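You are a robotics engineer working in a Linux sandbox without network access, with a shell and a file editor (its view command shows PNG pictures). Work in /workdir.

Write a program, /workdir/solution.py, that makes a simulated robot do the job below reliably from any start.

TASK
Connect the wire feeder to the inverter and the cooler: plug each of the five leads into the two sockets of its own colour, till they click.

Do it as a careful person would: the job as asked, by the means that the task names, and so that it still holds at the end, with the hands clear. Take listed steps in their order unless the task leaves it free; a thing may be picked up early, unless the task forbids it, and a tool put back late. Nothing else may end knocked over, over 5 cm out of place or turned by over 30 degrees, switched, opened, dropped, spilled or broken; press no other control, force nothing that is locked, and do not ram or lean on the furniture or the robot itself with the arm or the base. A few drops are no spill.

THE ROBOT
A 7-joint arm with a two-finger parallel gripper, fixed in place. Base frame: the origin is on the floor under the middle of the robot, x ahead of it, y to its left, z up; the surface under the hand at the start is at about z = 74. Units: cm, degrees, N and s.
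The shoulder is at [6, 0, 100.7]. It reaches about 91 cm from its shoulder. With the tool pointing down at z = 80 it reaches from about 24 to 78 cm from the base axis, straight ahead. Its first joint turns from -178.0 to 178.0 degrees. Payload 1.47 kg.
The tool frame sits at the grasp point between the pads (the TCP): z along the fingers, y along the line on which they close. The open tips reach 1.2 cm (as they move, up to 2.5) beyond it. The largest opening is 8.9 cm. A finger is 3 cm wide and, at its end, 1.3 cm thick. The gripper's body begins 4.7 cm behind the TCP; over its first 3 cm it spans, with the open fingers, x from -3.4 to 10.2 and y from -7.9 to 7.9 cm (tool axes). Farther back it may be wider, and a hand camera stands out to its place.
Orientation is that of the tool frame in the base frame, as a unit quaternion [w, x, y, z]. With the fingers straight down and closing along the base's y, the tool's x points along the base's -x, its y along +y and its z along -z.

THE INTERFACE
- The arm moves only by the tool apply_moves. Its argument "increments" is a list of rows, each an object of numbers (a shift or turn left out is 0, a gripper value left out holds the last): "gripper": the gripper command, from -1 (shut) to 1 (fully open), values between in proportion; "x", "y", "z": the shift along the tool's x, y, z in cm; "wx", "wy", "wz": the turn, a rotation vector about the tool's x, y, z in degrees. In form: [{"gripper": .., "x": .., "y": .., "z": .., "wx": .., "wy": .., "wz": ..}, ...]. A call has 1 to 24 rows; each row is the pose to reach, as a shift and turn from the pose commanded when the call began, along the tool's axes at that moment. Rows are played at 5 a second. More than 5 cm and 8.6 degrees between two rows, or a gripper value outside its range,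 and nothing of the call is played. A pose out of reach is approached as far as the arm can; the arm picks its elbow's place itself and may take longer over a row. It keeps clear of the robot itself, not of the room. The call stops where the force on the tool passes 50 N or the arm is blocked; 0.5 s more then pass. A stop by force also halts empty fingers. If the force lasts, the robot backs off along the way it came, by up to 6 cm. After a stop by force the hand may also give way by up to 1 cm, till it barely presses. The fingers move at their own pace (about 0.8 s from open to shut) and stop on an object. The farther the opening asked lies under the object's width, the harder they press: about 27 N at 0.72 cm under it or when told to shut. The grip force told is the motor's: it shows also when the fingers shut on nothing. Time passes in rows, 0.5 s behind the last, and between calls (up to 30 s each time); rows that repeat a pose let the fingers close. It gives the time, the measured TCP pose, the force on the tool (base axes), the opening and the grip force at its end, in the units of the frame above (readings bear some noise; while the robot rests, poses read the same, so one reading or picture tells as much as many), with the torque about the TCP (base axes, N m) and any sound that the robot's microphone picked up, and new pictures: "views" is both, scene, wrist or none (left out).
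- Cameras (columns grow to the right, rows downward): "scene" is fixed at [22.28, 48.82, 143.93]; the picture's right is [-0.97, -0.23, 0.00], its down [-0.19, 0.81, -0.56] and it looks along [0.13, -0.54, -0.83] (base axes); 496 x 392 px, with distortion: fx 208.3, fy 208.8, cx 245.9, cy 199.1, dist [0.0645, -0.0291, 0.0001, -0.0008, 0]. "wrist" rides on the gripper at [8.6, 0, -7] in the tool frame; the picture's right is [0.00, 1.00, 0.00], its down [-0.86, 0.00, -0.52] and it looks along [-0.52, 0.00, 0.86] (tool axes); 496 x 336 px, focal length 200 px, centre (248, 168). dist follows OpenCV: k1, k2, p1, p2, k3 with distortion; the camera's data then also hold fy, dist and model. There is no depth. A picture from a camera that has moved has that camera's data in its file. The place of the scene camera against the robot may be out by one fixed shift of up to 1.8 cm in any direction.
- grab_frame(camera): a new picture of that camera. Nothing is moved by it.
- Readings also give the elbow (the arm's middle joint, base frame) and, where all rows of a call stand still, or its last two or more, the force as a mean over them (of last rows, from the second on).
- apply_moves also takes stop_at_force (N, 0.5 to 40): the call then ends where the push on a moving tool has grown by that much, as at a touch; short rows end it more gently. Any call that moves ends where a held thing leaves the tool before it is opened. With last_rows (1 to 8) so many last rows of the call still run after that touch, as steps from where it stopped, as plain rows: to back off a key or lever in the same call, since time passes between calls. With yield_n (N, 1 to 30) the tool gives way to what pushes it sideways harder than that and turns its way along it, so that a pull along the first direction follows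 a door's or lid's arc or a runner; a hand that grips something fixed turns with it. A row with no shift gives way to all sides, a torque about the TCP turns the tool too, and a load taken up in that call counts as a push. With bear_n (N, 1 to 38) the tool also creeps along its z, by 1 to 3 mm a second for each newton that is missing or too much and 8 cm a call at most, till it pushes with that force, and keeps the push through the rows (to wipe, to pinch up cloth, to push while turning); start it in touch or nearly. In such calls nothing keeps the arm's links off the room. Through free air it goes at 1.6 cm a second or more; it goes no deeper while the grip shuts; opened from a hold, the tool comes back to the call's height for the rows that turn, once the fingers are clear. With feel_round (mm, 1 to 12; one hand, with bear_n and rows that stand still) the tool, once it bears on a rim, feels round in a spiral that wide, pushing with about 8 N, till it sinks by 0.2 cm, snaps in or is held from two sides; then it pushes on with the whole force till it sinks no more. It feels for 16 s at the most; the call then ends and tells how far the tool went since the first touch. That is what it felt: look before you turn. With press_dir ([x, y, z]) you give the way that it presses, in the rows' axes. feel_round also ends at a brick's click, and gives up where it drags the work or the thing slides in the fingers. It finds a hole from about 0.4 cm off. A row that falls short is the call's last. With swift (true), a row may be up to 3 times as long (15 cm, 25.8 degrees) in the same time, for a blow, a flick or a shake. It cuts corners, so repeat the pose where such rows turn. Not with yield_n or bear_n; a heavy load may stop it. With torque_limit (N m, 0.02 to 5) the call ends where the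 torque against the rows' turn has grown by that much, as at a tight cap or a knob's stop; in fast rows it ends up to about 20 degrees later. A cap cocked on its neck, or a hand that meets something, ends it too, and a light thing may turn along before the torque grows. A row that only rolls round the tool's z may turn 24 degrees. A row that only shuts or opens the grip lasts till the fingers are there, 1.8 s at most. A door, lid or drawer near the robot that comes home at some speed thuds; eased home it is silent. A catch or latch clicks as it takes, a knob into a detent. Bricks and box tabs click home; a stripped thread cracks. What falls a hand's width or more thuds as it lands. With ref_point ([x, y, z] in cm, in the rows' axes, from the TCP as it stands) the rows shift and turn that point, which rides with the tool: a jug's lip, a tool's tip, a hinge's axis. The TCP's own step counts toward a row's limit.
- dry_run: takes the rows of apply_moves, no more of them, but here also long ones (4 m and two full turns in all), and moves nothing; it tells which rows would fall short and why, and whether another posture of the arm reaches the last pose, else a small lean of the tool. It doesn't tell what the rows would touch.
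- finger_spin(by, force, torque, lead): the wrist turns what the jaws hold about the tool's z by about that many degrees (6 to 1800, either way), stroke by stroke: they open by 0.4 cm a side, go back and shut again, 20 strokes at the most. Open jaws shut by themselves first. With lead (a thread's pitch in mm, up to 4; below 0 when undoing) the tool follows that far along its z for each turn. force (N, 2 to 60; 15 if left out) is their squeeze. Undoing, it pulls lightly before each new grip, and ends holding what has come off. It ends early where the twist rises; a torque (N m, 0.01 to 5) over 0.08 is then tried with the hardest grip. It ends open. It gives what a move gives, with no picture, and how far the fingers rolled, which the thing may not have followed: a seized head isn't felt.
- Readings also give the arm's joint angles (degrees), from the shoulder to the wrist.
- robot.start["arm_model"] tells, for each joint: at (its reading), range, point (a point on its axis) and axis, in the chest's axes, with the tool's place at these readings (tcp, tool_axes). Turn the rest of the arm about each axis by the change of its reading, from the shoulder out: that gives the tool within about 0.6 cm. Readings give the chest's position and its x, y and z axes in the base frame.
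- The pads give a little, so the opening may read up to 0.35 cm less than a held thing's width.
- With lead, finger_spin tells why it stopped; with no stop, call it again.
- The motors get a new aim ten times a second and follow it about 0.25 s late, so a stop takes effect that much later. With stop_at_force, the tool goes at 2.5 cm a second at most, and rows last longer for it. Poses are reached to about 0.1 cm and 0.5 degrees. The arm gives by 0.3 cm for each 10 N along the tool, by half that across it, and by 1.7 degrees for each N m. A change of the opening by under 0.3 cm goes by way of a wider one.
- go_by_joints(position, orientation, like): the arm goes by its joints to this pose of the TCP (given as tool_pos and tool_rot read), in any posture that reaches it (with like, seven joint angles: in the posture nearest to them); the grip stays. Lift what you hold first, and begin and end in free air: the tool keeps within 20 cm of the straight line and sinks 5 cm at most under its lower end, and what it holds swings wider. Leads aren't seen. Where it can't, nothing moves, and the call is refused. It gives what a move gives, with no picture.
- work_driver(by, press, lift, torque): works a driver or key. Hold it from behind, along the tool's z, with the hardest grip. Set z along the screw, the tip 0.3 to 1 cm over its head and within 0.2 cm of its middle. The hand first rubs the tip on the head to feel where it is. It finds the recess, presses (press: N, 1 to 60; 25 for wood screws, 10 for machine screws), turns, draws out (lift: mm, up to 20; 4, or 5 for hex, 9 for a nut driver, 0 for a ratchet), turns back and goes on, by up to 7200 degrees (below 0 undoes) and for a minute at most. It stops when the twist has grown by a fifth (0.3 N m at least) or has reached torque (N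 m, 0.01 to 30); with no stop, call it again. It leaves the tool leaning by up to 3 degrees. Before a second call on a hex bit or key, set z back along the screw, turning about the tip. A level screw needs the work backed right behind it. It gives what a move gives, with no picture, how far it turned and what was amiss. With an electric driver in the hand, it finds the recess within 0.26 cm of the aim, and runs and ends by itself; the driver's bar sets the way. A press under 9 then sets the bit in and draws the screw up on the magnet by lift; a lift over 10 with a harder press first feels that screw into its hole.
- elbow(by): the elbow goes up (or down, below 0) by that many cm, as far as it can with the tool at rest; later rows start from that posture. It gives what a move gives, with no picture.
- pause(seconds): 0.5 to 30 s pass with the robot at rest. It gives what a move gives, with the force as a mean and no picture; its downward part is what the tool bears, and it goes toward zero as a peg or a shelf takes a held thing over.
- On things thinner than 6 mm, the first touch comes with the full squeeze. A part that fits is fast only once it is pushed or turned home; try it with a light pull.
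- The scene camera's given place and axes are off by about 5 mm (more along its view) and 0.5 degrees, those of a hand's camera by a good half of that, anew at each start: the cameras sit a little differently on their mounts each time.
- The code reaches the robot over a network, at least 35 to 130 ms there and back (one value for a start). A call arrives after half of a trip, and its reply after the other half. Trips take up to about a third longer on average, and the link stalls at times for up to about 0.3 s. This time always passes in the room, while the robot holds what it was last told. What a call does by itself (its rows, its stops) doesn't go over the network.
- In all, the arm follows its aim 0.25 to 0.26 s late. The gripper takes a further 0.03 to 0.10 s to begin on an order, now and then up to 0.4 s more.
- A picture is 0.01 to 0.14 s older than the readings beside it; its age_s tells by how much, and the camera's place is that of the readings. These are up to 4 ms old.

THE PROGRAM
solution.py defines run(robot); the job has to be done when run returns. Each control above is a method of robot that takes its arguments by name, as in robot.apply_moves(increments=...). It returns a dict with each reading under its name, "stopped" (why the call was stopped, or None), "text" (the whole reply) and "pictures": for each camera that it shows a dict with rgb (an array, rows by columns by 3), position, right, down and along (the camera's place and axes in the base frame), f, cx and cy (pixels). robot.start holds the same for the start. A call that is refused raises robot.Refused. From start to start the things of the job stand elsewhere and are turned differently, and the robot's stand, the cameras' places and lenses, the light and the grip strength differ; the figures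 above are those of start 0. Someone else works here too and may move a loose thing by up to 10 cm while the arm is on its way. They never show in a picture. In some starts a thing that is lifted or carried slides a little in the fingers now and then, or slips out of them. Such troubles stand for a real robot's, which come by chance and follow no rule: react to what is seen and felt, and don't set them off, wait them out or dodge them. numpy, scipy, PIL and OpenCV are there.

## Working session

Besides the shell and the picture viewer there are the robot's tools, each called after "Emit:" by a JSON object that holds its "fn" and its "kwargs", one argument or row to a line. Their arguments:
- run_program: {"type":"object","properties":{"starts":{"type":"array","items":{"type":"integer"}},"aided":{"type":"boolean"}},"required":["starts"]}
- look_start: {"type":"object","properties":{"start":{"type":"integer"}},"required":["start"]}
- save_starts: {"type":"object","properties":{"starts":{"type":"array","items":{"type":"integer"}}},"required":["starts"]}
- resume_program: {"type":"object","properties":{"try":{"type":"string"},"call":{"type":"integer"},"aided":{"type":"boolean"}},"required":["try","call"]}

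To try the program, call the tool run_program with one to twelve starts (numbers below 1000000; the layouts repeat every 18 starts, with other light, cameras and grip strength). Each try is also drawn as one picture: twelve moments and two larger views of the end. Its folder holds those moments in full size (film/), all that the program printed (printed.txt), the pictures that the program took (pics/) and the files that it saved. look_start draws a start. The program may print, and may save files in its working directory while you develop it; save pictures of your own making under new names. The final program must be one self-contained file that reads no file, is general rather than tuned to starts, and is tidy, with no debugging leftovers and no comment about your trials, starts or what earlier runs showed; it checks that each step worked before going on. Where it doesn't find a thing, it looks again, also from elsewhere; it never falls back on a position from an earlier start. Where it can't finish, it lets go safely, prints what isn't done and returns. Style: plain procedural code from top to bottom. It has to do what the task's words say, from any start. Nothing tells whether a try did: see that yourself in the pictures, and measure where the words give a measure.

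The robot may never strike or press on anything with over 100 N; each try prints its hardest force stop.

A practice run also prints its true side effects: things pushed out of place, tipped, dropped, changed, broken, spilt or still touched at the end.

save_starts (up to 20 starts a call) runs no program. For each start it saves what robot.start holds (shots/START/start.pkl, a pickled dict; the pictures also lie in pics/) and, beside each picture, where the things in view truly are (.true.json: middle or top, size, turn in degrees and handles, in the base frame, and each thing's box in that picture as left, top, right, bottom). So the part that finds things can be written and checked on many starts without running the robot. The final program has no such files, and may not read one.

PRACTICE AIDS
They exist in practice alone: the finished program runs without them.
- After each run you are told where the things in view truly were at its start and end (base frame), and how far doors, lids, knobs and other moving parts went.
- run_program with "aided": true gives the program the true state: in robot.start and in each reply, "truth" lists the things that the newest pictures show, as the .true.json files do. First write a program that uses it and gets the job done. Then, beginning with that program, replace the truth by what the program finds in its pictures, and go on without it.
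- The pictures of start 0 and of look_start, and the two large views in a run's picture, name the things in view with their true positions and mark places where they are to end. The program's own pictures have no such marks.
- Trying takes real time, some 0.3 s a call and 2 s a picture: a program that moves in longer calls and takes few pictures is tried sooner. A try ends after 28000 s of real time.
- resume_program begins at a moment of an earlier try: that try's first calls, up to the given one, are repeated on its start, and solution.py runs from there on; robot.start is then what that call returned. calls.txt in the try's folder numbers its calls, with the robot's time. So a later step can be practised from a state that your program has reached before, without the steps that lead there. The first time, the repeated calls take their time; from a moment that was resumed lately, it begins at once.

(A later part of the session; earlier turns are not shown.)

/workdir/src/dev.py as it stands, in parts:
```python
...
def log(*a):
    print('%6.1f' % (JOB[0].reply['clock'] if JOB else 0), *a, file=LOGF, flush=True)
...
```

Emit:
{"fn": "run_program", "kwargs": {
  "starts": [0,1,2,3,4,5,7,9,11,14,16,17],
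  "aided": true
}}

```text
start 0: the program ran to its end; ended at 1827 s after 1042 calls; force stops 0; side effects: none; picture: runs/014_start0/film.png
truly, at the start (base frame, cm): yellow control lead middle [14.1, 37.2, 74.5]; yellow plug middle [23.0, 45.3, 74.9], turned -62.0 degrees; yellow plug middle [25.8, 40.0, 74.9], turned -62.0 degrees; black power lead middle [26.9, 27.0, 74.6]; black plug middle [35.4, 35.4, 75.1], turned -60.0 degrees; black plug middle [38.4, 30.2, 75.1], turned -60.0 degrees; red water hose middle [40.6, 23.8, 74.5]; red plug middle [50.1, 31.1, 74.8], turned -67.0 degrees; red plug middle [52.4, 25.6, 74.8], turned -66.0 degrees; green gas hose middle [49.8, 3.9, 74.5]; green plug middle [54.7, 14.9, 74.8], turned -38.0 degrees; green plug middle [59.4, 11.1, 74.8], turned -38.0 degrees; blue water hose middle [57.0, -0.7, 74.5]; blue plug middle [64.7, 8.5, 74.8], turned -55.0 degrees; blue plug middle [68.2, 3.6, 74.8], turned -55.0 degrees
truly, at the end (base frame, cm): yellow control lead middle [38.6, 38.2, 78.2]; yellow plug middle [35.4, 51.5, 79.0], turned -41.0 degrees; yellow plug middle [49.7, 37.7, 79.0], turned -46.0 degrees; black power lead middle [31.3, 41.2, 77.6]; black plug middle [31.7, 55.7, 79.0], turned -43.0 degrees; black plug middle [45.7, 41.7, 78.9], turned -48.0 degrees; red water hose middle [59.1, 12.6, 77.8]; red plug middle [61.4, 26.0, 79.0], turned -43.0 degrees; red plug middle [72.5, 15.0, 78.9], turned -46.0 degrees; green gas hose middle [39.1, 33.4, 77.9]; green plug middle [39.5, 47.9, 79.0], turned -42.0 degrees; green plug middle [53.6, 33.9, 79.0], turned -46.0 degrees; blue water hose middle [55.3, 16.3, 77.5]; blue plug middle [57.6, 29.9, 79.0], turned -43.0 degrees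; blue plug middle [68.4, 18.7, 78.9], turned -46.0 degrees

start 1: the program ran to its end; ended at 1822 s after 1082 calls; force stops 0; side effects: none; picture: runs/014_start1/film.png
truly, at the start (base frame, cm): yellow control lead middle [35.9, 32.9, 74.4]; yellow plug middle [42.6, 38.6, 74.9], turned -32.0 degrees; yellow plug middle [47.7, 35.4, 74.9], turned -33.0 degrees; black power lead middle [34.5, 18.3, 74.8]; black plug middle [36.2, 30.0, 75.1], turned -24.0 degrees; black plug middle [42.1, 27.9, 75.1], turned -25.0 degrees; red water hose middle [36.5, 14.6, 74.6]; red plug middle [44.5, 22.9, 75.0], turned -57.0 degrees; red plug middle [46.4, 20.8, 74.8], turned -45.0 degrees; green gas hose middle [50.2, 13.0, 74.5]; green plug middle [54.8, 24.0, 74.8], turned -37.0 degrees; green plug middle [58.8, 21.3, 74.8], turned -33.0 degrees; blue water hose middle [57.1, 4.7, 74.5]; blue plug middle [65.6, 13.2, 74.8], turned -60.0 degrees; blue plug middle [68.6, 8.0, 74.8], turned -59.0 degrees
truly, at the end (base frame, cm): yellow control lead middle [38.2, 35.7, 77.0]; yellow plug middle [39.2, 48.2, 79.0], turned -42.0 degrees; yellow plug middle [53.2, 34.2, 79.0], turned -47.0 degrees; black power lead middle [34.9, 37.8, 77.4]; black plug middle [35.3, 52.2, 79.0], turned -44.0 degrees; black plug middle [49.3, 38.1, 79.0], turned -48.0 degrees; red water hose middle [64.5, 3.2, 76.1]; red plug middle [76.1, 11.4, 79.0], turned 136.0 degrees; red plug middle [54.6, 14.0, 74.9], turned -133.0 degrees; green gas hose middle [42.6, 29.8, 78.0]; green plug middle [43.1, 44.4, 79.0], turned -43.0 degrees; green plug middle [57.1, 30.3, 79.0], turned -46.0 degrees; blue water hose middle [58.7, 13.0, 77.6]; blue plug middle [61.1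, 26.3, 79.0], turned -43.0 degrees; blue plug middle [72.1, 15.3, 78.9], turned -46.0 degrees

start 2: the program ran to its end; ended at 1496 s after 1037 calls; force stops 0; side effects: none; picture: runs/014_start2/film.png
truly, at the start (base frame, cm): yellow control lead middle [33.8, -0.4, 74.5]; yellow plug middle [45.8, 0.6, 74.9], turned -100.0 degrees; yellow plug middle [44.8, -5.3, 74.9], turned -100.0 degrees; black power lead middle [43.4, -12.7, 74.6]; black plug middle [52.8, -5.0, 75.1], turned -65.0 degrees; black plug middle [55.1, -10.6, 75.1], turned -64.0 degrees; red water hose middle [34.7, -16.6, 74.8]; red plug middle [46.2, -18.6, 75.0], turned -114.0 degrees; red plug middle [44.9, -22.5, 74.9], turned -106.0 degrees; green gas hose middle [41.3, -26.5, 74.5]; green plug middle [53.3, -27.8, 74.8], turned -110.0 degrees; green plug middle [51.1, -33.4, 74.8], turned -111.0 degrees; blue water hose middle [40.9, -44.1, 74.5]; blue plug middle [52.7, -41.9, 74.8], turned -94.0 degrees; blue plug middle [52.3, -47.9, 74.8], turned -94.0 degrees; brass tip holder middle [35.6, 28.0, 76.5], turned -90.0 degrees
truly, at the end (base frame, cm): yellow control lead middle [46.2, -3.6, 78.3]; yellow plug middle [56.8, 6.5, 78.9], turned -89.0 degrees; yellow plug middle [56.8, -13.5, 79.0], turned -90.0 degrees; black power lead middle [46.2, 1.9, 77.8]; black plug middle [56.8, 11.8, 79.0], turned -87.0 degrees; black plug middle [56.8, -7.9, 79.0], turned -92.0 degrees; red water hose middle [45.8, -37.8, 77.5]; red plug middle [56.8, -30.0, 79.0], turned -90.0 degrees; red plug middle [56.8, -45.7, 79.0], turned -91.0 degrees; green gas hose middle [46.2, -9.0, 78.2]; green plug middle [56.8, 0.9, 79.0], turned -89.0 degrees; green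 plug middle [56.8, -19.0, 79.0], turned -91.0 degrees; blue water hose middle [45.7, -32.4, 77.9]; blue plug middle [56.8, -24.6, 79.0], turned -88.0 degrees; blue plug middle [56.8, -40.2, 79.0], turned -92.0 degrees

start 3: the program ran to its end; ended at 1762 s after 1068 calls; force stops 0; side effects: none; picture: runs/014_start3/film.png
truly, at the start (base frame, cm): yellow control lead middle [42.1, 10.9, 74.5]; yellow plug middle [53.6, 14.5, 74.9], turned -87.0 degrees; yellow plug middle [53.9, 8.5, 74.9], turned -87.0 degrees; black power lead middle [45.1, 2.0, 74.6]; black plug middle [57.0, 1.9, 75.1], turned -105.0 degrees; black plug middle [55.5, -3.9, 75.1], turned -105.0 degrees; red water hose middle [42.9, -13.7, 74.5]; red plug middle [54.8, -12.2, 74.8], turned -97.0 degrees; red plug middle [54.1, -18.2, 74.8], turned -97.0 degrees; green gas hose middle [40.4, -34.8, 74.8]; green plug middle [48.1, -25.6, 74.8], turned -53.0 degrees; green plug middle [50.9, -29.5, 74.9], turned -50.0 degrees; blue water hose middle [45.0, -34.3, 75.3]; blue plug middle [54.1, -41.6, 75.0], turned -141.0 degrees; blue plug middle [52.4, -43.2, 74.9], turned -128.0 degrees
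truly, at the end (base frame, cm): yellow control lead middle [56.2, 1.4, 77.9]; yellow plug middle [66.8, 11.5, 78.9], turned -91.0 degrees; yellow plug middle [66.8, -8.5, 79.0], turned -91.0 degrees; black power lead middle [56.3, 7.0, 77.4]; black plug middle [66.8, 16.9, 79.0], turned -88.0 degrees; black plug middle [66.8, -2.9, 78.9], turned -93.0 degrees; red water hose middle [55.7, -32.9, 77.7]; red plug middle [66.8, -25.1, 79.0], turned -88.0 degrees; red plug middle [66.8, -40.7, 79.0], turned -92.0 degrees; green gas hose middle [56.2, -4.0, 77.8]; green plug middle [66.8, 5.8, 79.0], turned -87.0 degrees; green plug middle [66.8, -13.9, 79.0], turned -93.0 degrees; blue water hose middle [55.8, -27.3, 77.3]; blue plug middle [66.8, -19.6, 78.9], turned -89.0 degrees; blue plug middle [66.8, -35.2, 79.0], turned -92.0 degrees

start 4: the program ran to its end; ended at 1530 s after 1034 calls; force stops 0; side effects: none; picture: runs/014_start4/film.png
truly, at the start (base frame, cm): yellow control lead middle [33.2, 9.5, 74.5]; yellow plug middle [44.2, 5.4, 74.9], turned -123.0 degrees; yellow plug middle [42.8, 3.1, 74.9], turned -111.0 degrees; black power lead middle [38.0, -3.7, 74.6]; black plug middle [49.4, -7.5, 75.1], turned -122.0 degrees; black plug middle [46.1, -12.5, 75.1], turned -123.0 degrees; red water hose middle [41.4, -25.4, 74.5]; red plug middle [51.3, -18.7, 74.8], turned -71.0 degrees; red plug middle [53.3, -24.4, 74.8], turned -71.0 degrees; green gas hose middle [31.7, -36.5, 74.5]; green plug middle [43.7, -36.7, 74.8], turned -105.0 degrees; green plug middle [42.1, -42.4, 74.8], turned -105.0 degrees; blue water hose middle [39.1, -42.6, 74.8]; blue plug middle [50.4, -46.1, 74.8], turned -120.0 degrees; blue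 plug middle [47.4, -51.3, 74.8], turned -120.0 degrees
truly, at the end (base frame, cm): yellow control lead middle [46.5, -6.9, 78.2]; yellow plug middle [56.8, 1.5, 79.0], turned -90.0 degrees; yellow plug middle [56.8, -18.4, 79.0], turned -92.0 degrees; black power lead middle [46.3, -4.2, 78.0]; black plug middle [56.8, 6.9, 79.0], turned -87.0 degrees; black plug middle [56.8, -13.0, 78.9], turned -91.0 degrees; red water hose middle [45.8, -42.9, 77.6]; red plug middle [56.8, -35.1, 78.9], turned -89.0 degrees; red plug middle [56.8, -50.7, 79.0], turned -91.0 degrees; green gas hose middle [46.1, -14.0, 78.2]; green plug middle [56.7, -4.2, 79.0], turned -87.0 degrees; green plug middle [56.8, -23.9, 79.0], turned -93.0 degrees; blue water hose middle [45.7, -37.2, 78.0]; blue plug middle [56.8, -29.6, 78.9], turned -88.0 degrees; blue plug middle [56.8, -45.2, 79.0], turned -92.0 degrees; brass tip holder middle [35.6, 23.0, 76.5], turned -90.0 degrees

start 5: the program ran to its end; ended at 1645 s after 1053 calls; force stops 0; side effects: none; picture: runs/014_start5/film.png
truly, at the start (base frame, cm): yellow control lead middle [27.4, 38.6, 74.5]; yellow plug middle [30.7, 50.2, 74.9], turned -30.0 degrees; yellow plug middle [35.9, 47.1, 74.9], turned -30.0 degrees; black power lead middle [30.6, 22.1, 74.6]; black plug middle [39.7, 29.9, 75.1], turned -64.0 degrees; black plug middle [42.3, 24.5, 75.1], turned -64.0 degrees; red water hose middle [50.8, 7.9, 74.5]; red plug middle [52.9, 19.7, 74.8], turned -25.0 degrees; red plug middle [58.3, 17.2, 74.8], turned -25.0 degrees; green gas hose middle [60.6, -1.3, 74.5]; green plug middle [62.8, 10.5, 74.8], turned -25.0 degrees; green plug middle [68.3, 8.0, 74.8], turned -25.0 degrees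; blue water hose middle [57.1, -10.3, 74.7]; blue plug middle [62.1, 0.6, 74.9], turned -38.0 degrees; blue plug middle [66.7, -3.0, 74.8], turned -39.0 degrees
truly, at the end (base frame, cm): yellow control lead middle [46.3, 19.2, 76.2]; yellow plug middle [32.9, 25.6, 75.0], turned 48.0 degrees; yellow plug middle [56.8, 30.6, 79.0], turned -44.0 degrees; black power lead middle [38.3, 34.2, 77.5]; black plug middle [38.8, 48.6, 79.0], turned -43.0 degrees; black plug middle [52.8, 34.6, 78.9], turned -48.0 degrees; red water hose middle [66.2, 5.6, 77.5]; red plug middle [68.5, 19.0, 79.0], turned -45.0 degrees; red plug middle [79.6, 7.9, 79.0], turned -46.0 degrees; green gas hose middle [46.2, 26.3, 77.7]; green plug middle [46.6, 40.8, 79.0], turned -42.0 degrees; green plug middle [60.7, 26.8, 79.0], turned -46.0 degrees; blue water hose middle [62.3, 9.4, 77.8]; blue plug middle [64.6, 22.8, 79.0], turned -44.0 degrees; blue plug middle [75.6, 11.8, 79.0], turned -47.0 degrees; brass tip holder middle [12.4, 45.0, 76.5], turned -45.0 degrees

start 7: the program ran to its end; ended at 1493 s after 1027 calls; force stops 0; side effects: none; picture: runs/014_start7/film.png
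truly, at the start (base frame, cm): yellow control lead middle [19.1, 37.5, 74.5]; yellow plug middle [27.0, 46.5, 74.9], turned -56.0 degrees; yellow plug middle [30.4, 41.6, 74.9], turned -56.0 degrees; black power lead middle [30.3, 35.0, 74.6]; black plug middle [40.8, 40.7, 75.1], turned -76.0 degrees; black plug middle [42.3, 34.9, 75.1], turned -76.0 degrees; red water hose middle [45.3, 18.2, 74.7]; red plug middle [51.0, 28.9, 74.8], turned -43.0 degrees; red plug middle [55.7, 24.1, 74.9], turned -45.0 degrees; green gas hose middle [46.9, 14.2, 74.7]; green plug middle [58.6, 16.2, 74.9], turned -95.0 degrees; green plug middle [58.5, 11.0, 74.8], turned -92.0 degrees; blue water hose middle [67.5, -2.4, 74.5]; blue plug middle [72.1, 8.7, 74.8], turned -37.0 degrees; blue plug middle [76.9, 5.1, 74.8], turned -37.0 degrees
truly, at the end (base frame, cm): yellow control lead middle [38.7, 33.8, 78.3]; yellow plug middle [39.1, 48.3, 79.0], turned -45.0 degrees; yellow plug middle [53.3, 34.2, 79.0], turned -45.0 degrees; black power lead middle [34.7, 37.7, 77.5]; black plug middle [35.3, 52.1, 79.0], turned -43.0 degrees; black plug middle [49.2, 38.1, 78.9], turned -49.0 degrees; red water hose middle [62.6, 9.2, 77.6]; red plug middle [64.9, 22.5, 79.0], turned -45.0 degrees; red plug middle [76.0, 11.4, 79.0], turned -47.0 degrees; green gas hose middle [42.6, 29.8, 78.1]; green plug middle [43.0, 44.3, 78.9], turned -43.0 degrees; green plug middle [57.1, 30.3, 79.0], turned -46.0 degrees; blue water hose middle [58.7, 13.0, 77.9]; blue plug middle [61.1, 26.4, 79.0], turned -44.0 degrees; blue plug middle [72.1, 15.3, 79.0], turned -47.0 degrees

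start 9: the program ran to its end; ended at 1585 s after 959 calls; force stops 1, the hardest at 50 N; side effects: none; picture: runs/014_start9/film.png
truly, at the start (base frame, cm): yellow control lead middle [32.8, 6.4, 74.5]; yellow plug middle [45.1, 5.9, 74.9], turned -105.0 degrees; yellow plug middle [42.6, -0.2, 75.0], turned -109.0 degrees; black power lead middle [42.2, 2.3, 75.5]; black plug middle [54.0, 0.8, 75.2], turned -111.0 degrees; black plug middle [52.3, -3.9, 75.4], turned -106.0 degrees; red water hose middle [42.3, -16.0, 74.5]; red plug middle [52.9, -10.8, 74.8], turned -79.0 degrees; red plug middle [54.4, -16.6, 74.8], turned -79.0 degrees; green gas hose middle [36.1, -25.0, 74.7]; green plug middle [46.3, -30.1, 74.9], turned 72.0 degrees; green plug middle [44.2, -32.5, 75.1], turned 38.0 degrees; blue water hose middle [36.1, -44.0, 74.5]; blue plug middle [47.0, -39.1, 74.8], turned -80.0 degrees; blue plug middle [48.0, -45.0, 74.8], turned -80.0 degrees
truly, at the end (base frame, cm): yellow control lead middle [41.9, -8.1, 75.9]; yellow plug middle [56.8, -8.5, 79.0], turned -90.0 degrees; black power lead middle [46.2, 7.0, 77.8]; black plug middle [56.8, -3.0, 79.0], turned -92.0 degrees; red water hose middle [45.8, -32.8, 77.4]; red plug middle [56.8, -25.1, 79.0], turned -89.0 degrees; red plug middle [56.8, -40.7, 79.0], turned -91.0 degrees; green gas hose middle [26.7, -26.7, 74.7]; green plug middle [37.4, -30.1, 75.0], turned 84.0 degrees; green plug middle [36.3, -32.6, 75.0], turned 48.0 degrees; blue water hose middle [41.5, -25.5, 77.0]; blue plug middle [56.8, -19.5, 79.0], turned -90.0 degrees; blue plug middle [42.1, -41.6, 75.0], turned -156.0 degrees

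start 11: the program ran to its end; ended at 1637 s after 977 calls; force stops 0; side effects: none; picture: runs/014_start11/film.png
truly, at the start (base frame, cm): yellow control lead middle [12.9, 41.7, 74.5]; yellow plug middle [19.5, 51.8, 74.9], turned -48.0 degrees; yellow plug middle [23.5, 47.4, 74.9], turned -47.0 degrees; black power lead middle [31.3, 35.0, 74.6]; black plug middle [38.3, 44.6, 75.1], turned -50.0 degrees; black plug middle [42.1, 40.0, 75.1], turned -50.0 degrees; red water hose middle [34.7, 17.5, 74.5]; red plug middle [39.8, 28.3, 74.8], turned -40.0 degrees; red plug middle [44.4, 24.5, 74.8], turned -40.0 degrees; green gas hose middle [52.0, 13.9, 74.5]; green plug middle [56.4, 25.0, 74.8], turned -36.0 degrees; green plug middle [61.3, 21.5, 74.8], turned -36.0 degrees; blue water hose middle [59.4, 5.4, 74.5]; blue plug middle [64.2, 16.4, 74.8], turned -38.0 degrees; blue plug middle [68.9, 12.7, 74.8], turned -38.0 degrees
truly, at the end (base frame, cm): yellow control lead middle [16.2, 38.3, 75.2]; yellow plug middle [28.5, 41.5, 75.7], turned -75.0 degrees; yellow plug middle [26.4, 39.5, 74.9], turned -83.0 degrees; black power lead middle [27.7, 44.7, 77.5]; black plug middle [28.2, 59.2, 79.0], turned -42.0 degrees; black plug middle [42.2, 45.2, 79.0], turned -48.0 degrees; red water hose middle [55.6, 16.2, 77.5]; red plug middle [57.9, 29.5, 78.9], turned -44.0 degrees; red plug middle [68.9, 18.5, 79.0], turned -47.0 degrees; green gas hose middle [35.5, 36.8, 78.3]; green plug middle [35.9, 51.3, 78.9], turned -41.0 degrees; green plug middle [50.0, 37.4, 79.0], turned -47.0 degrees; blue water hose middle [51.6, 20.1, 78.0]; blue plug middle [54.0, 33.4, 79.0], turned -43.0 degrees; blue plug middle [65.0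, 22.4, 79.0], turned -48.0 degrees; brass tip holder middle [1.8, 55.6, 76.5], turned -45.0 degrees

start 14: the program ran to its end; ended at 1663 s after 986 calls; force stops 0; side effects: none; picture: runs/014_start14/film.png
truly, at the start (base frame, cm): yellow control lead middle [33.5, 30.3, 74.5]; yellow plug middle [36.5, 41.8, 74.9], turned -28.0 degrees; yellow plug middle [41.8, 39.0, 74.9], turned -28.0 degrees; black power lead middle [37.8, 16.1, 75.0]; black plug middle [37.7, 27.6, 75.1], turned -15.0 degrees; black plug middle [41.7, 27.4, 75.2], turned -6.0 degrees; red water hose middle [42.3, 12.7, 74.5]; red plug middle [51.6, 20.1, 74.8], turned -65.0 degrees; red plug middle [53.4, 16.3, 74.8], turned -57.0 degrees; green gas hose middle [46.0, 4.9, 74.5]; green plug middle [55.9, 11.7, 74.8], turned -70.0 degrees; green plug middle [58.0, 6.0, 74.8], turned -70.0 degrees; blue water hose middle [64.4, -7.6, 74.5]; blue plug middle [68.1, 3.8, 74.8], turned -32.0 degrees; blue plug middle [73.2, 0.6, 74.8], turned -32.0 degrees
truly, at the end (base frame, cm): yellow control lead middle [42.4, 30.6, 76.6]; yellow plug middle [42.7, 44.8, 79.0], turned -44.0 degrees; yellow plug middle [56.8, 30.7, 79.0], turned -46.0 degrees; black power lead middle [33.1, 35.9, 76.1]; black plug middle [38.7, 48.5, 78.9], turned -42.0 degrees; black plug middle [47.0, 31.7, 75.2], turned -93.0 degrees; red water hose middle [65.8, 6.3, 77.6]; red plug middle [68.5, 19.0, 79.0], turned -44.0 degrees; red plug middle [79.6, 7.9, 79.0], turned -46.0 degrees; green gas hose middle [33.7, 33.1, 76.0]; green plug middle [46.4, 40.9, 79.0], turned -47.0 degrees; green plug middle [41.0, 24.7, 75.5], turned -103.0 degrees; blue water hose middle [62.3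, 9.6, 77.2]; blue plug middle [64.6, 22.8, 79.0], turned -43.0 degrees; blue plug middle [75.6, 11.8, 78.9], turned -47.0 degrees

start 16: the program ran to its end; ended at 1599 s after 1020 calls; force stops 0; side effects: none; picture: runs/014_start16/film.png
truly, at the start (base frame, cm): yellow control lead middle [37.8, 18.9, 74.5]; yellow plug middle [48.2, 25.0, 74.9], turned -74.0 degrees; yellow plug middle [49.9, 19.2, 74.9], turned -74.0 degrees; black power lead middle [30.0, 0.4, 74.9]; black plug middle [38.2, 7.8, 75.4], turned 142.0 degrees; black plug middle [40.3, 5.0, 75.2], turned 104.0 degrees; red water hose middle [34.7, -9.3, 74.5]; red plug middle [46.4, -8.4, 74.8], turned -101.0 degrees; red plug middle [45.9, -13.7, 74.8], turned -97.0 degrees; green gas hose middle [42.2, -19.2, 74.5]; green plug middle [53.4, -23.3, 74.8], turned -125.0 degrees; green plug middle [50.0, -28.2, 74.8], turned -125.0 degrees; blue water hose middle [38.2, -42.9, 74.4]; blue plug middle [47.2, -34.9, 74.8], turned -63.0 degrees; blue plug middle [49.9, -40.2, 74.8], turned -63.0 degrees
truly, at the end (base frame, cm): yellow control lead middle [46.2, 6.4, 78.0]; yellow plug middle [56.8, 16.4, 79.0], turned -87.0 degrees; yellow plug middle [56.8, -3.4, 79.0], turned -92.0 degrees; black power lead middle [46.1, 11.9, 79.0]; black plug middle [56.8, 2.1, 79.0], turned 88.0 degrees; black plug middle [56.7, 21.8, 78.9], turned 93.0 degrees; red water hose middle [45.8, -28.0, 77.4]; red plug middle [56.8, -20.1, 78.9], turned -89.0 degrees; red plug middle [56.8, -35.7, 79.0], turned -91.0 degrees; green gas hose middle [46.2, 0.9, 77.7]; green plug middle [56.8, 10.9, 79.0], turned -87.0 degrees; green plug middle [56.8, -8.9, 79.0], turned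 -92.0 degrees; blue water hose middle [45.7, -22.3, 77.9]; blue plug middle [56.8, -14.6, 79.0], turned -88.0 degrees; blue plug middle [56.8, -30.2, 79.0], turned -92.0 degrees

start 17: the program ran to its end; ended at 1808 s after 1071 calls; force stops 0; side effects: none; picture: runs/014_start17/film.png
truly, at the start (base frame, cm): yellow control lead middle [33.2, 26.3, 74.5]; yellow plug middle [44.8, 23.2, 74.9], turned -120.0 degrees; yellow plug middle [41.8, 18.0, 74.9], turned -119.0 degrees; black power lead middle [32.1, 6.5, 74.9]; black plug middle [41.6, 12.2, 75.4], turned 130.0 degrees; black plug middle [43.3, 8.7, 75.2], turned 93.0 degrees; red water hose middle [37.2, -2.5, 74.5]; red plug middle [49.3, -2.3, 74.8], turned -104.0 degrees; red plug middle [47.8, -8.0, 74.8], turned -103.0 degrees; green gas hose middle [41.0, -15.8, 74.5]; green plug middle [53.0, -16.0, 74.8], turned -105.0 degrees; green plug middle [51.5, -21.8, 74.8], turned -105.0 degrees; blue water hose middle [29.8, -37.1, 74.5]; blue plug middle [39.7, -30.4, 74.8], turned -70.0 degrees; blue plug middle [41.7, -36.0, 74.8], turned -70.0 degrees
truly, at the end (base frame, cm): yellow control lead middle [43.8, 12.5, 79.0]; yellow plug middle [56.9, 16.5, 79.0], turned -90.0 degrees; yellow plug middle [50.4, 0.6, 75.7], turned -121.0 degrees; black power lead middle [46.2, 11.9, 78.0]; black plug middle [56.8, 2.1, 79.0], turned 88.0 degrees; black plug middle [56.8, 21.9, 79.0], turned 92.0 degrees; red water hose middle [50.3, -25.3, 80.5]; red plug middle [56.8, -20.1, 78.9], turned -89.0 degrees; red plug middle [56.8, -35.7, 78.9], turned -92.0 degrees; green gas hose middle [46.2, 1.0, 78.4]; green plug middle [56.8, 10.9, 79.0], turned -88.0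 degrees; green plug middle [56.8, -9.0, 79.0], turned -91.0 degrees; blue water hose middle [45.7, -22.6, 78.1]; blue plug middle [56.7, -14.6, 78.9], turned -89.0 degrees; blue plug middle [56.8, -30.3, 79.0], turned -90.0 degrees; blue peg board middle [35.6, 50.5, 75.3], turned -90.0 degrees
```

```bash
cd /workdir && cat > sm.sh <<'E'
# sm.sh run : one line for each round
awk '/== work/{if(l)print l; l=$1" "$4" "$0; sub(/^.*== work /,"",l); gsub(/ +/," ",l); gsub(/\[ /,"[",l); sub(/ p-?[0-9]+ s.* -> socket/," >",l); sub(/ cost /," c",l); sub(/ loops \[\]/,"",l); sub(/ loops /," ",l); gsub(/[\047]/,"",l); l=int($1)" "l}
/  plug_in/{l=l" |P"$4}
/  shifting/{x=$0; gsub(/ +/," ",x); gsub(/\[ /,"[",x); if($3=="None")l=l" |M none"; else{sub(/^.* total /,"",x); sub(/ \| next.*/,"",x); l=l" |M"($10?"b":"c")$4"/"x}}
/  took/{if($5!="True")l=l" w"$3}
/  pushed/{l=l" "($3=="True"?"OK":"NOCLICK")}
/TROUBLE/{x=$0; sub(/^.*TROUBLE /,"",x); l=l" !"substr(x,1,46)}
/ pop| thud/{l=l" ("($0~/ pop/?"pop":"thud")")"}
/approach: out/{l=l" REACH"}
/come out/{l=l" "$4"-OUT"}
/END|Traceback|Error/{print l; l=""; print}' runs/$1/log.txt
E
for r in 0 2 3; do echo "# $r"; sh sm.sh 014_start$r; done; grep " socket [0-9] " runs/014_start2/log.txt | grep -v work| head -30
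```

```text
# 0
49 yellow [-24.1 17. 0.9] y-17 > 4 c12.3 [black] |Mc3.4/5.2 to [-23.3 22. 0.9] y-17 w0.52
123 black [-14.1 13.6 1.1] y-15 > 0 c1.3 |P4.6 OK
211 black [-13.4 13.7 1.1] y-56 > 3 c12.4 |Mc4.8/8.1 to [-13.9 20.7 1.1] y-56 w0.73
291 black [-16. 23.7 1.3] y-96 > 3 c4.5 |P2.1 !it slipped out of the fingers
362 black [-15.8 21.2 1.3] y-86 > 3 c8.2 |P1.3 OK
450 red [-0.7 6.3 0.8] y-22 > 7 c12.0 [green, yellow] |Mb1.1/3.0 to [8.3 10.8 0.8] y0
518 green [14.1 14.7 0.8] y6 > 2 c7.6 |P1.7 OK
591 blue [25.7 12.1 0.8] y-10 > 6 c10.0 |P0.0 OK
665 blue [22. 13. 0.8] y-62 > 8 c8.3 |P5.4 !it slipped out of the fingers
721 blue [14.5 2.2 0.9] y-13 > 8 c8.2 |P6.2 OK
803 yellow [-30.2 18.5 0.9] y-17 > 1 c12.9 |P6.7 OK
883 yellow [-17.7 4.6 1. ] y-15 > 4 c15.0 |Mc6.1/23.3 to [-14.2 17.2 1. ] y-15 w0.53
962 yellow [-16.1 8.3 1. ] y-40 > 4 c15.0 |Mc4.4/14.3 to [-12.4 18.6 1. ] y-39 w0.45
1032 yellow [-16.2 8.2 1. ] y-40 > 4 c15.0 |Mc4.4/15.1 to [-12. 18.4 1. ] y-39 w0.53
1121 yellow [-19.4 8.9 0.9] y-27 > 4 c15.0 |Mc4.0/11.6 to [-21.8 21.6 0.9] y-27 w0.5
1210 yellow [-30.6 14.2 1.3] y53 > 4 c15.0 |Mb4.7/6.4 to [-33.7 17.2 0.9] y15
1274 yellow [-33.3 16.8 1.1] y63 > 4 c15.0 |P15.5 OK
1353 red [2.2 11.3 2.6] y-33 > 7 c14.4 |P0.9 OK
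1417 red [13.9 3. 0.9] y16 > 9 c5.0 |Mc3.4/11.2 to [25.1 9.4 0.9] y16 w0.62
1493 red [24.5 6.8 0.9] y-38 > 9 c5.7 |P4.3 !no grip: the fingers stopped 2.3 cm short and 
1548 green [-5.8 10.8 0.9] y-50 > 5 c15.0 |Mb5.6/6.5 to [-4.3 13.8 0.8] y-0
1622 green [-5.2 10. 0.9] y-48 > 5 c14.9 |P8.1 OK
1711 red [24.5 6.3 0.9] y-34 > 9 c14.3 |Mb5.4/6.0 to [25.9 9.4 0.8] y0
1774 red [26.3 8.6 0.9] y-44 > 9 c2.6 |P1.0 OK
1827.3 END plugged [0, 1, 2, 3, 4, 5, 6, 7, 8, 9]
# 2
49 yellow [-13.7 13.9 0.9] y-10 > 4 c2.1 [black] |Mb4.4/6.1 to [-13.7 18.4 0.9] y15
109 yellow [-18.7 17.8 0.9] y8 > 1 c6.0 [black] |Mb0.7/2.3 to [-29.2 17.8 0.9] y0
173 yellow [-14.9 17.8 0.9] y-24 > 4 c3.8 [black] |Mb4.3/5.9 to [-11.9 19.3 0.9] y18
235 black [-13.9 6. 1.1] y26 > 0 c2.0 |P1.6 OK
300 yellow [-26.9 19.7 1.1] y56 > 4 c15.0 [black] |Mc4.1/6.9 to [-21.1 23.5 1. ] y55 w0.53
359 black [-16.5 6.2 1.2] y-36 > 3 c5.4 |P6.4 NOCLICK !it doesn't click
493 black [-12.8 11.1 1.1] y-58 > 3 c6.2 |P6.3 OK
570 red [-0.6 12.5 0.8] y-22 > 7 c12.2 [blue, green, yellow] |Mb0.0/1.4 to [-2.1 18.5 0.8] y-15
630 green [8.6 5.6 0.8] y-20 > 2 c0.8 |P0.4 OK
713 green [-4.7 11.1 0.8] y-54 > 5 c2.7 |P2.7 OK
775 blue [22.8 6.1 0.8] y-4 > 6 c1.4 |P0.2 OK
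841 blue [19.6 10. 0.8] y-49 > 8 c4.1 |P2.7 OK
907 yellow [-25.8 23.9 0.9] y64 > 4 c15.0 |Mc6.5/12.1 to [-23. 22.7 0.9] y64 w0.52
960 yellow [-23.1 22.4 1. ] y62 > 4 c15.0 |P5.7 OK
1026 yellow [-24.4 23.4 0.9] y98 > 1 c9.9 |P6.7 OK
1090 red [-0.2 18. 0.9] y8 > 9 c15.0 |Mc3.2/3.4 to [1.5 20.6 0.8] y7 w0.94
1147 red [1.5 20.5 0.8] y3 > 9 c4.0 |P0.2 OK
1212 red [9.7 15. 0.9] y71 > 7 c4.7 |P4.6 OK black-OUT
1495.7 END plugged [1, 2, 3, 4, 5, 6, 7, 8, 9]
# 3
37 yellow [-22.5 14.7 0.9] y4 > 4 c6.3 [black] |Mb1.5/2.6 to [-24.1 22.2 0.9] y0
97 black [-10.2 13.3 1.1] y-15 > 3 c2.0 |P2.1 OK
170 black [-18. 3. 1.1] y8 > 0 c2.5 |P1.4 OK
257 red [-1.8 13.9 0.8] y-7 > 7 c12.1 [blue, green, yellow] |Mb0.0/0.5 to [-1.9 18.4 0.8] y0
312 green [11.6 20.5 0.9] y37 > 2 c3.4 |P2.9 OK
389 blue [12. 13.8 1. ] y-75 > 6 c6.8 |P6.0 OK
473 blue [16.8 19. 0.8] y-84 > 8 c15.0 |Mb2.0/3.7 to [13.9 20.5 0.8] y-15 (thud)
552 blue [18.1 18.3 0.8] y-72 > 8 c6.8 |P5.9 !it slipped out of the fingers
603 blue [19.2 15.1 0.8] y-61 > 8 c5.2 |P2.9 OK
671 red [-7.8 16.1 0.8] y16 > 9 c15.0 |Mc3.5/4.8 to [-3. 21.3 0.8] y16 w0.63
734 yellow [-23.9 22.1 0.9] y-2 > 4 c4.9 |P3.9 REACH |Mc3.1/3.2 to [-21.7 24.1 0.9] y-2 w0.84
818 red [-2.8 21. 0.8] y13 > 9 c2.2 |P0.1 OK
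891 green [6.3 17.2 0.9] y-89 > 5 c4.1 |P3.4 NOCLICK !it doesn't click
1041 green [-6.7 4.8 0.9] y-26 > 5 c1.2 |P1.2 OK
1103 yellow [-21.1 23.6 0.9] y-13 > 4 c3.8 |P4.2 OK
1197 yellow [-24.7 18. 1. ] y79 > 1 c15.0 |Mc4.5/9.2 to [-21.6 24.2 0.9] y79 w0.57
1253 yellow [-19.4 25.3 0.9] y105 > 1 c11.2 |P5.4 !it slipped out of the fingers
1316 red [8.6 19.1 0.9] y84 > 7 c14.4 |P2.8 NOCLICK !it doesn't click
1435 red [12.2 3.2 1.1] y24 > 7 c9.1 |P4.7 OK
1496 yellow [-21.1 19.8 1. ] y85 > 1 c15.0 |Mc4.1/8.7 to [-16.7 22.3 0.9] y85 w0.52
1550 yellow [-17.9 22.4 0.9] y94 > 1 c7.6 |P4.5 OK black-OUT
1761.5 END plugged [1, 2, 3, 4, 5, 6, 7, 8, 9]
1273.5   socket 0 True None
1273.5   socket 1 True out 1.43 s0.81 f0.94
1273.5   socket 2 True out 2.08 s0.89 f0.92
1273.5   socket 3 True out 1.67 s0.30 f1.00
1273.5   socket 4 True out 1.51 s1.09 f0.98
1273.5   socket 5 True out 1.55 s1.05 f1.00
1273.5   socket 6 True out 1.59 s1.11 f0.98
1273.5   socket 7 True out 1.51 s1.02 f1.00
1273.5   socket 8 True out 1.59 s0.81 f1.00
1273.5   socket 9 True out 1.50 s0.71 f0.96
1309.3   socket 0 False None
1309.3   socket 1 True out 1.51 s0.81 f1.00
1309.3   socket 2 True out 2.09 s0.79 f0.84
1309.3   socket 3 True out 1.69 s0.30 f1.00
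1309.3   socket 4 True out 1.51 s1.11 f0.98
1309.3   socket 5 True out 1.55 s1.05 f0.95
1309.3   socket 6 True out 1.61 s1.09 f1.00
1309.3   socket 7 True out 1.54 s1.03 f1.00
1309.3   socket 8 True out 1.58 s0.81 f1.00
1309.3   socket 9 True out 1.52 s0.71 f0.96
1347.6   socket 0 False None
1347.6   socket 1 True out 1.51 s0.81 f1.00
1347.6   socket 2 True out 2.09 s0.81 f0.84
1347.6   socket 3 True out 1.63 s0.30 f1.00
1347.6   socket 4 True out 1.53 s1.10 f0.96
1347.6   socket 5 True out 1.88 s1.11 f0.95
1347.6   socket 6 True out 1.58 s1.11 f0.98
1347.6   socket 7 True out 1.51 s1.02 f0.97
1347.6   socket 8 True out 1.90 s0.75 f0.94
1347.6   socket 9 True out 1.53 s0.71 f0.96
```

```bash
cd /workdir && for r in 1 5 9 11; do echo "# $r"; sh sm.sh 014_start$r; done
```

```text
# 1
49 black [-14.7 16.7 1.1] y21 > 0 c6.8 [yellow] |Mc3.3/5.6 to [-18.1 22.8 1.1] y21 w1.08
108 black [-9.2 15.9 1.1] y19 > 3 c5.2 [yellow] |Mb3.6/4.5 to [-10.7 20.5 1.1] y0
176 yellow [-10.3 4.8 0.9] y12 > 4 c0.0 |P0.0 OK
243 yellow [-14.9 3.1 1. ] y31 > 1 c1.4 |P1.3 OK
313 black [-10.8 20.6 1.1] y3 > 3 c2.3 |P2.3 OK
383 red [0.8 14.1 1.1] y-71 > 7 c27.0 [black, blue, green] |Mc4.0/12.6 to [-4.4 23.8 1.1] y-71 w1.04
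460 black [-28.1 8.6 1.8] y45 > 0 c15.0 |Mb22.4/23.5 to [-32.8 9.8 1.1] y0
521 red [-8.9 17.8 0.8] y-84 > 7 c27.0 [black, blue, green] |Mb4.5/6.6 to [-2.9 19.3 0.8] y-4 (thud)
598 black [-26.8 16.6 1.2] y75 > 0 c15.0 |Mb7.7/9.6 to [-26.8 22.6 1.1] y0
661 black [-26.2 22.6 1.2] y71 > 0 c15.0 |P5.8 OK
727 red [-16.8 14.6 1.2] y-37 > 7 c27.0 [blue, green] |Mc4.3/12.2 to [-29.7 16.7 1.2] y-37 w0.59
803 green [3.3 7.9 0.8] y8 > 2 c5.6 |P0.9 OK
877 green [-5.3 10.3 0.9] y-51 > 5 c2.1 |P1.7 OK
955 blue [18. 8.1 0.8] y-15 > 6 c0.0 |P0.0 OK
1020 blue [20. 10.4 0.9] y-50 > 8 c4.8 |P4.1 OK
1089 red [-22.9 25.7 0.9] y-66 > 9 c15.0 |Mb8.3/9.8 to [-24.6 21.2 0.8] y0
1159 red [-24.5 21.2 0.8] y-0 > 9 c7.5 |P3.7 REACH |Mc3.1/3.3 to [-22.3 23.2 0.9] y-1 w0.93
1236 red [-21.1 22.7 0.9] y-14 > 9 c6.6 |P5.9 REACH |Mc3.3/6.8 to [-23.8 24.1 0.9] y-14 w0.96
1311 red [-23.8 24.2 1. ] y-15 > 9 c10.8 |P7.2 REACH |Mb4.3/4.9 to [-19.3 22.7 0.8] y0
1394 red [-18.9 22.3 0.8] y-6 > 9 c2.1 |P1.3 REACH |Mb1.3/1.5 to [-22. 23.8 0.8] y0
1459 red [-21.8 23.7 0.8] y-3 > 9 c4.7 |P4.2 REACH |Mb5.7/6.2 to [-17.3 22.3 0.8] y0
1542 red [-17.2 22. 0.8] y-4 > 9 c0.7 |P0.1 REACH |Mb0.2/0.3 to [-20.2 22. 0.8] y0
1605 red [-20.4 22. 0.8] y3 > 9 c5.3 |P4.1 NOCLICK !it doesn't click
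1771 red [25. 3.2 0.9] y10 > 9 c4.5 |P3.1 OK
1822.0 END plugged [0, 1, 2, 3, 4, 5, 6, 8, 9]
# 5
37 yellow [-31.9 4.9 1. ] y15 > 4 c15.0 [black] |Mc3.7/5.9 to [-33.3 13.8 0.9] y15 w0.5
97 black [-11.4 16.5 1.1] y-19 > 3 c0.4 |P2.5 OK
168 black [-19.4 3.8 1.3] y15 > 0 c4.2 |P3.9 OK
250 red [-0.5 12.4 0.8] y20 > 7 c11.8 [green, yellow] |Mb0.0/0.4 to [1. 15.4 0.8] y0
309 green [13.1 12. 0.8] y19 > 2 c1.0 |P1.3 OK
389 blue [13.9 16.6 0.8] y-32 > 8 c1.2 |P1.2 OK
456 green [3.8 8.6 0.8] y-53 > 5 c2.9 [blue, red, yellow] |Mb0.0/1.2 to [0.8 8.5 0.8] y-15
529 blue [-5.7 12.4 1.4] y71 > 6 c15.0 |Mb4.4/5.9 to [-7.2 9.3 0.8] y0
594 blue [-2.2 11.5 1.4] y62 > 6 c3.7 |P3.2 OK
657 red [-12. 13.1 0.8] y42 > 9 c15.0 |Mc4.0/6.2 to [-5.7 15.7 0.9] y42 w0.6
716 red [-5.9 15.7 0.8] y44 > 9 c3.4 |P2.2 OK
795 green [-5.1 6. 0.9] y-35 > 5 c0.7 |P0.7 OK
859 red [10.2 14. 0.8] y66 > 7 c7.0 |P3.5 OK
922 yellow [-33.1 13.9 1.1] y20 > 4 c15.0 |Mc3.4/4.8 to [-28.9 19.5 1.1] y18 w0.53
980 yellow [-28.2 18.9 0.9] y6 > 4 c6.4 |P3.7 REACH |Mc3.2/3.4 to [-29.2 21.7 0.9] y6 w0.87
1042 yellow [-29.2 21.6 0.9] y4 > 4 c7.1 |P4.2 REACH |Mc3.1/3.4 to [-26.7 23.4 0.9] y4 w0.83
1108 yellow [-26. 22.8 0.9] y-12 > 4 c5.0 |P3.4 REACH |Mb3.3/3.9 to [-21.5 22.8 0.9] y0
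1188 yellow [-21.2 22.4 0.9] y-13 > 4 c3.2 |P3.4 REACH |Mb2.9/3.4 to [-25.7 22.4 0.9] y0
1269 yellow [-25.8 22.5 0.9] y-1 > 4 c4.6 |P3.3 REACH |Mc3.3/3.7 to [-28.1 24.3 0.9] y-1 w0.84
1330 yellow [-28.1 23.9 0.9] y-1 > 4 c4.6 |P4.6 REACH |Mb5.8/6.5 to [-22.1 22.5 0.9] y0
1410 yellow [-22.1 22.4 0.9] y-1 > 4 c4.2 |P3.9 OK
1494 yellow [-25.2 19.6 0.9] y89 > 1 c15.0 |Mc4.7/9.0 to [-22.7 24. 0.9] y89 w0.53
1552 yellow [-20.1 21.9 0.9] y92 > 1 c9.2 |P4.3 !it slipped out of the fingers
1601 yellow [-22.2 19.9 1.1] y87 > 1 c15.0 |Mc4.2/8.4 to [-17.8 22.4 0.9] y86 w0.53
1645.1 END plugged [0, 2, 3, 4, 5, 6, 7, 8, 9]
# 9
39 yellow [-19.9 13.5 0.9] y-15 > 1 c15.0 [black] |Mc4.0/5.7 to [-26.3 19.9 0.9] y-14 w0.5
120 black [-14.6 4.9 1.1] y-20 > 0 c2.2 |P2.1 OK
204 blue [25.1 11.8 0.8] y10 > 6 c1.9 [black, green, red, yellow] |Mb1.3/2.1 to [26.6 17.8 0.8] y0
262 green [18.2 14.5 1.1] y-52 > 2 c15.0 [black, red, yellow] |Mc4.4/7.4 to [9.4 12.7 1.1] y-51 w0.59
331 green [18.4 14.6 1.1] y-53 > 2 c15.0 [black, red, yellow] |Mc4.4/7.4 to [9.6 12.7 1. ] y-52 w0.63
404 green [17.9 14.9 1. ] y-56 > 2 c15.0 [black, red, yellow] |Mb5.2/7.5 to [10.4 14.9 0.8] y-30
484 red [2.6 4.2 0.8] y11 > 9 c0.0 |P0.0 OK
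556 yellow [-21.4 20.4 0.9] y-4 > 4 c15.0 [black] |Mb17.9/19.7 to [-10.8 15.8 0.9] y0
638 yellow [-10.7 15.5 0.9] y-6 > 4 c0.9 |P2.3 !the lead is held back on the way
701 yellow [-7.5 16.9 0.9] y-20 > 4 c0.3 |P0.3 REACH |Mb0.3/0.7 to [-7.5 14. 0.9] y0
772 black [-15.4 8.7 1.1] y-47 > 3 c5.7 |Mc4.7/8.1 to [-20.4 8.5 1.1] y-47 w0.72
848 yellow [-27.5 19. 1.3] y45 > 1 c15.0 [black] |Mc3.7/8.5 to [-14.7 19. 1. ] y42 w0.52
914 black [-19. 5.9 1.2] y-30 > 3 c5.3 |P5.6 !it slipped out of the fingers
982 black [-24. 3. 1.2] y-8 > 3 c10.2 |P6.2 OK
1065 yellow [-8.2 14.1 1. ] y29 > 4 c1.2 |P0.0 OK
1125 yellow [-19.4 15.8 1. ] y67 > 1 c15.0 |Mc4.0/8.5 to [-12.8 18.3 1. ] y67 w0.52
1191 yellow [-20.3 18.6 1.1] y82 > 1 c15.0 !it isn't there at a closer look
1212 yellow [-20.3 18.7 1.1] y82 > 1 c15.0 !it isn't there at a closer look
1233 yellow [-20.4 18.6 1. ] y82 > 1 c15.0 !it isn't there at a closer look
1258 green [16.8 15.8 1.1] y-44 > 2 c15.0 |Mc4.0/7.1 to [18.8 24.6 1.1] y-44 w0.59
1314 red [12.3 26.4 1.1] y105 > 7 c15.0 |Mb14.1/16.5 to [9.2 23.4 0.8] y25
1412 red [10.1 23.9 1.1] y85 > 7 c5.7 !it isn't there at a closer look
1455 red [10.1 23.9 1.1] y84 > 7 c5.2 |P3.7 OK
1527 blue [26.4 17.6 0.8] y3 > 6 c6.7 |P2.7 OK
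1584.7 END plugged [0, 3, 4, 6, 7, 9]
# 11
40 yellow [-25.9 13.6 0.9] y-2 > 4 c12.8 [black] |Mc3.1/4.4 to [-26.2 20.6 0.9] y-2 w0.83
119 black [-13.5 5.1 1.1] y-6 > 0 c1.0 |P0.0 OK
203 black [-16. 9.8 1.1] y-47 > 3 c7.1 |Mc3.7/5.4 to [-18.8 10.7 1.1] y-47 w0.7
281 black [-18.4 10. 1.2] y-47 > 3 c6.0 |P7.1 OK
367 green [13.3 6.3 0.8] y9 > 2 c6.1 |P1.6 OK
445 green [3.8 12.6 1.4] y-68 > 5 c2.8 |P2.0 OK
533 blue [24.8 6.8 0.8] y7 > 6 c1.1 |P0.0 OK
602 blue [20.3 10.1 0.8] y-50 > 8 c4.8 |P4.1 !it slipped out of the fingers
655 blue [18.6 7.1 0.9] y-37 > 8 c2.4 |P2.5 OK
719 yellow [-31.9 18.2 0.9] y-10 > 1 c14.9 |P6.4 OK
797 yellow [-20.9 2.8 1. ] y2 > 4 c15.0 |Mc7.7/26.5 to [-21.2 9.8 1. ] y2 !no grip: the fingers stopped 1.2 cm short and 
875 yellow [-20.9 2.9 1. ] y2 > 4 c15.0 |Mc7.1/24.0 to [-21.2 11.8 1. ] y1 w0.54
959 yellow [-14.4 6.7 1. ] y-37 > 4 c11.1 |Mc4.6/16.3 to [-15.3 19.6 1. ] y-37 w0.48 (pop) black-OUT yellow-OUT
1053 red [1. 15. 0.8] y21 > 9 c15.0 |Mc3.4/4.1 to [3.1 17.1 0.8] y21 w0.6
1113 red [3.3 17. 0.8] y17 > 9 c2.9 |P1.5 OK
1189 red [9.3 14.7 0.9] y69 > 7 c5.7 |P5.3 OK
1258 black [-17.6 15.7 2.6] y134 > 0 c15.0 [yellow] |Mc3.8/31.6 to [-12. 13.8 1.5] y144 w0.72
1330 black [-16.9 15.1 3. ] y137 > 0 c15.0 [yellow] !it isn't there at a closer look
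1356 black [-18.4 16.9 1.6] y141 > 0 c15.0 [yellow] |M none !the hand can't get at it
1381 black [-18.5 16.8 1.8] y131 > 0 c15.0 [yellow] |Mc3.8/28.8 to [-12.5 13.5 1.9] y128 w0.74
1454 black [-18.3 16.5 2.7] y136 > 0 c15.0 [yellow] |Mc3.8/27.9 to [-12.2 13.2 2.7] y132 w0.73
1523 black [-17.2 15.1 2.5] y131 > 0 c15.0 [yellow] |Mc4.8/32.2 to [-10.4 12.5 2.7] y131 w0.65
1603 black [-17.2 14. 2. ] y122 > 0 c15.0 [yellow] |M none !the hand can't get at it
1626 black [-16.7 14.2 2.6] y129 > 0 c15.0 [yellow] |M none !the hand can't get at it
1637.0 END plugged [2, 3, 5, 6, 7, 8, 9]
```

```bash
cd /workdir && for r in 14 17; do echo "# $r"; sh sm.sh 014_start$r; done
```

```text
# 14
49 black [-16.9 17.5 1.1] y30 > 0 c14.0 [yellow] |Mc3.5/7.5 to [-13.4 23.6 1.1] y30 w0.72
116 yellow [-22.1 6.4 1. ] y18 > 4 c8.1 |P0.0 OK
188 yellow [-24.8 8.1 1. ] y47 > 1 c14.6 |P0.9 OK
260 green [7.2 16. 0.8] y-25 > 2 c0.5 [black, blue, red] |Mb0.5/1.6 to [5.6 19. 0.8] y0
322 green [12.7 19. 0.8] y-7 > 5 c11.6 [black, blue, red] |Mb0.0/0.1 to [12.7 22.1 0.8] y0
380 blue [21.5 13. 0.8] y12 > 6 c0.7 |P0.1 OK
457 blue [21.6 10.7 0.8] y-51 > 8 c4.1 |P2.6 OK
531 red [2.2 14.5 0.8] y-12 > 9 c0.3 |P0.6 OK
609 red [9.1 14. 1.1] y64 > 7 c9.9 |Mc4.5/8.8 to [16.9 24.3 1. ] y64 w0.61
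682 red [21.2 22.7 0.9] y84 > 7 c15.0 |Mb4.9/6.6 to [24.1 24.2 0.8] y4 (thud)
762 red [28.2 10.1 0.9] y-67 > 7 c15.0 |Mc4.1/10.6 to [24.5 16.2 0.9] y-67 w0.6
837 red [24.2 9.2 0.9] y-37 > 7 c9.1 |P1.4 OK
916 black [-10.4 20. 1.1] y41 > 3 c19.2 [green] |Mc3.7/5.6 to [-5.8 21.9 1.1] y42 w0.73
979 green [8.7 21.9 0.8] y-22 > 2 c1.0 |P0.5 OK
1054 black [-8.6 20. 1.1] y19 > 3 c19.3 [green] |Mc3.5/5.1 to [-3.6 24.8 1.1] y19 w0.71
1111 green [1.3 27.1 1.2] y-107 > 5 c6.3 |Mb12.2/15.1 to [1.3 21.1 0.8] y-27
1197 black [-12.1 23.8 1.1] y31 > 0 c7.3 |P3.4 OK (thud)
1268 black [-16.5 15.6 2.2] y136 > 3 c15.0 [green] !it isn't there at a closer look
1298 black [-16.6 15.6 2.2] y135 > 3 c15.0 [green] !it isn't there at a closer look
1343 black [-14.6 14.3 1.1] y-67 > 3 c15.0 [green] !it isn't there at a closer look
1401 green [-14.8 11.8 1.3] y-65 > 5 c15.0 |Mc4.7/11.3 to [-19.3 21.9 1.3] y-65 w0.6
1475 black [-13.5 12.8 1.1] y-63 > 3 c7.1 [green] |Mb6.9/10.0 to [-13.5 8.2 1.1] y0
1549 green [-14.2 16.5 0.9] y-56 > 5 c15.0 |Mc6.8/13.7 to [-15.1 23.4 0.9] y-55 w0.58
1619 green [-13.3 18.2 0.8] y-64 > 5 c15.0 |P13.7 w1.35 !it slipped out of the fingers
1663.1 END plugged [0, 1, 2, 4, 6, 7, 8, 9]
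# 17
42 blue [21.3 19. 0.8] y20 > 6 c3.7 [black, green, red, yellow] |Mb1.0/1.6 to [18.4 22.1 0.8] y0
103 green [12.7 7.4 0.8] y-15 > 5 c12.7 [black, red, yellow] |Mb0.0/1.3 to [8.2 13.4 0.8] y0
167 red [-1. 10.9 0.8] y-13 > 9 c0.7 |P0.0 OK
239 red [3.8 13.9 1.5] y71 > 7 c15.0 |Mc4.3/7.8 to [12.7 13.3 1.5] y70 w0.61
303 red [12.5 9.6 0.8] y48 > 7 c3.5 |P2.5 OK
369 yellow [-27.1 16.8 0.9] y-29 > 4 c15.0 [black] |Mc3.6/5.9 to [-29.5 18.6 0.9] y-29 w0.52
448 black [-17.7 15.5 1.2] y3 > 0 c15.0 |Mb4.6/5.2 to [-13.2 15.5 1.1] y0
511 black [-13.4 15.6 1.2] y-0 > 0 c2.4 |P2.3 OK
596 black [-18.4 7.9 1.2] y-40 > 3 c10.1 |Mc3.8/6.1 to [-17.4 12.8 1.2] y-39 w0.71
675 black [-16.1 13.7 1.2] y-64 > 3 c15.0 |P9.1 OK
756 green [6.9 12.3 0.8] y-22 > 2 c12.3 |Mc3.5/4.2 to [4.7 14.3 0.8] y-22 w0.62
810 green [4.5 14. 0.8] y-19 > 2 c0.2 |P0.4 OK
895 green [-3. 13.8 0.8] y-67 > 5 c2.2 |P2.1 OK
970 blue [18.3 22.3 0.8] y1 > 6 c0.0 |P0.0 NOCLICK !it doesn't click
1098 blue [15.2 22. 0.8] y1 > 6 c0.3 |P0.8 OK
1192 blue [21.7 14.5 0.9] y-67 > 8 c8.2 |Mb5.2/8.9 to [18.6 8.5 0.8] y-15
1266 blue [19.6 9.9 0.8] y-48 > 8 c3.7 |P3.5 !no grip: the fingers stopped 1.2 cm short and 
1314 blue [19.8 9.7 0.9] y-48 > 8 c15.0 |Mc3.8/7.4 to [14.8 21.7 0.9] y-48 w0.61
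1385 blue [20.3 19.5 0.8] y-76 > 8 c7.8 |P6.4 !it slipped out of the fingers
1437 blue [21.3 15.7 0.9] y-63 > 8 c6.3 |P4.4 OK
1499 yellow [-29.2 18.1 0.9] y-32 > 4 c15.0 |Mc4.0/7.0 to [-27.5 22.8 0.9] y-32 w0.53
1570 yellow [-27. 22.5 0.9] y-38 > 4 c4.2 |P4.3 OK
1655 yellow [-24.4 15. 0.9] y71 > 1 c15.0 |Mc5.2/11.4 to [-22.5 23.9 1. ] y70 w0.47 (pop) black-OUT yellow-OUT
1750 yellow [-20.4 20.4 0.9] y59 > 1 c6.5 |P4.9 OK
1807.8 END plugged [1, 2, 3, 5, 6, 7, 8, 9]
```

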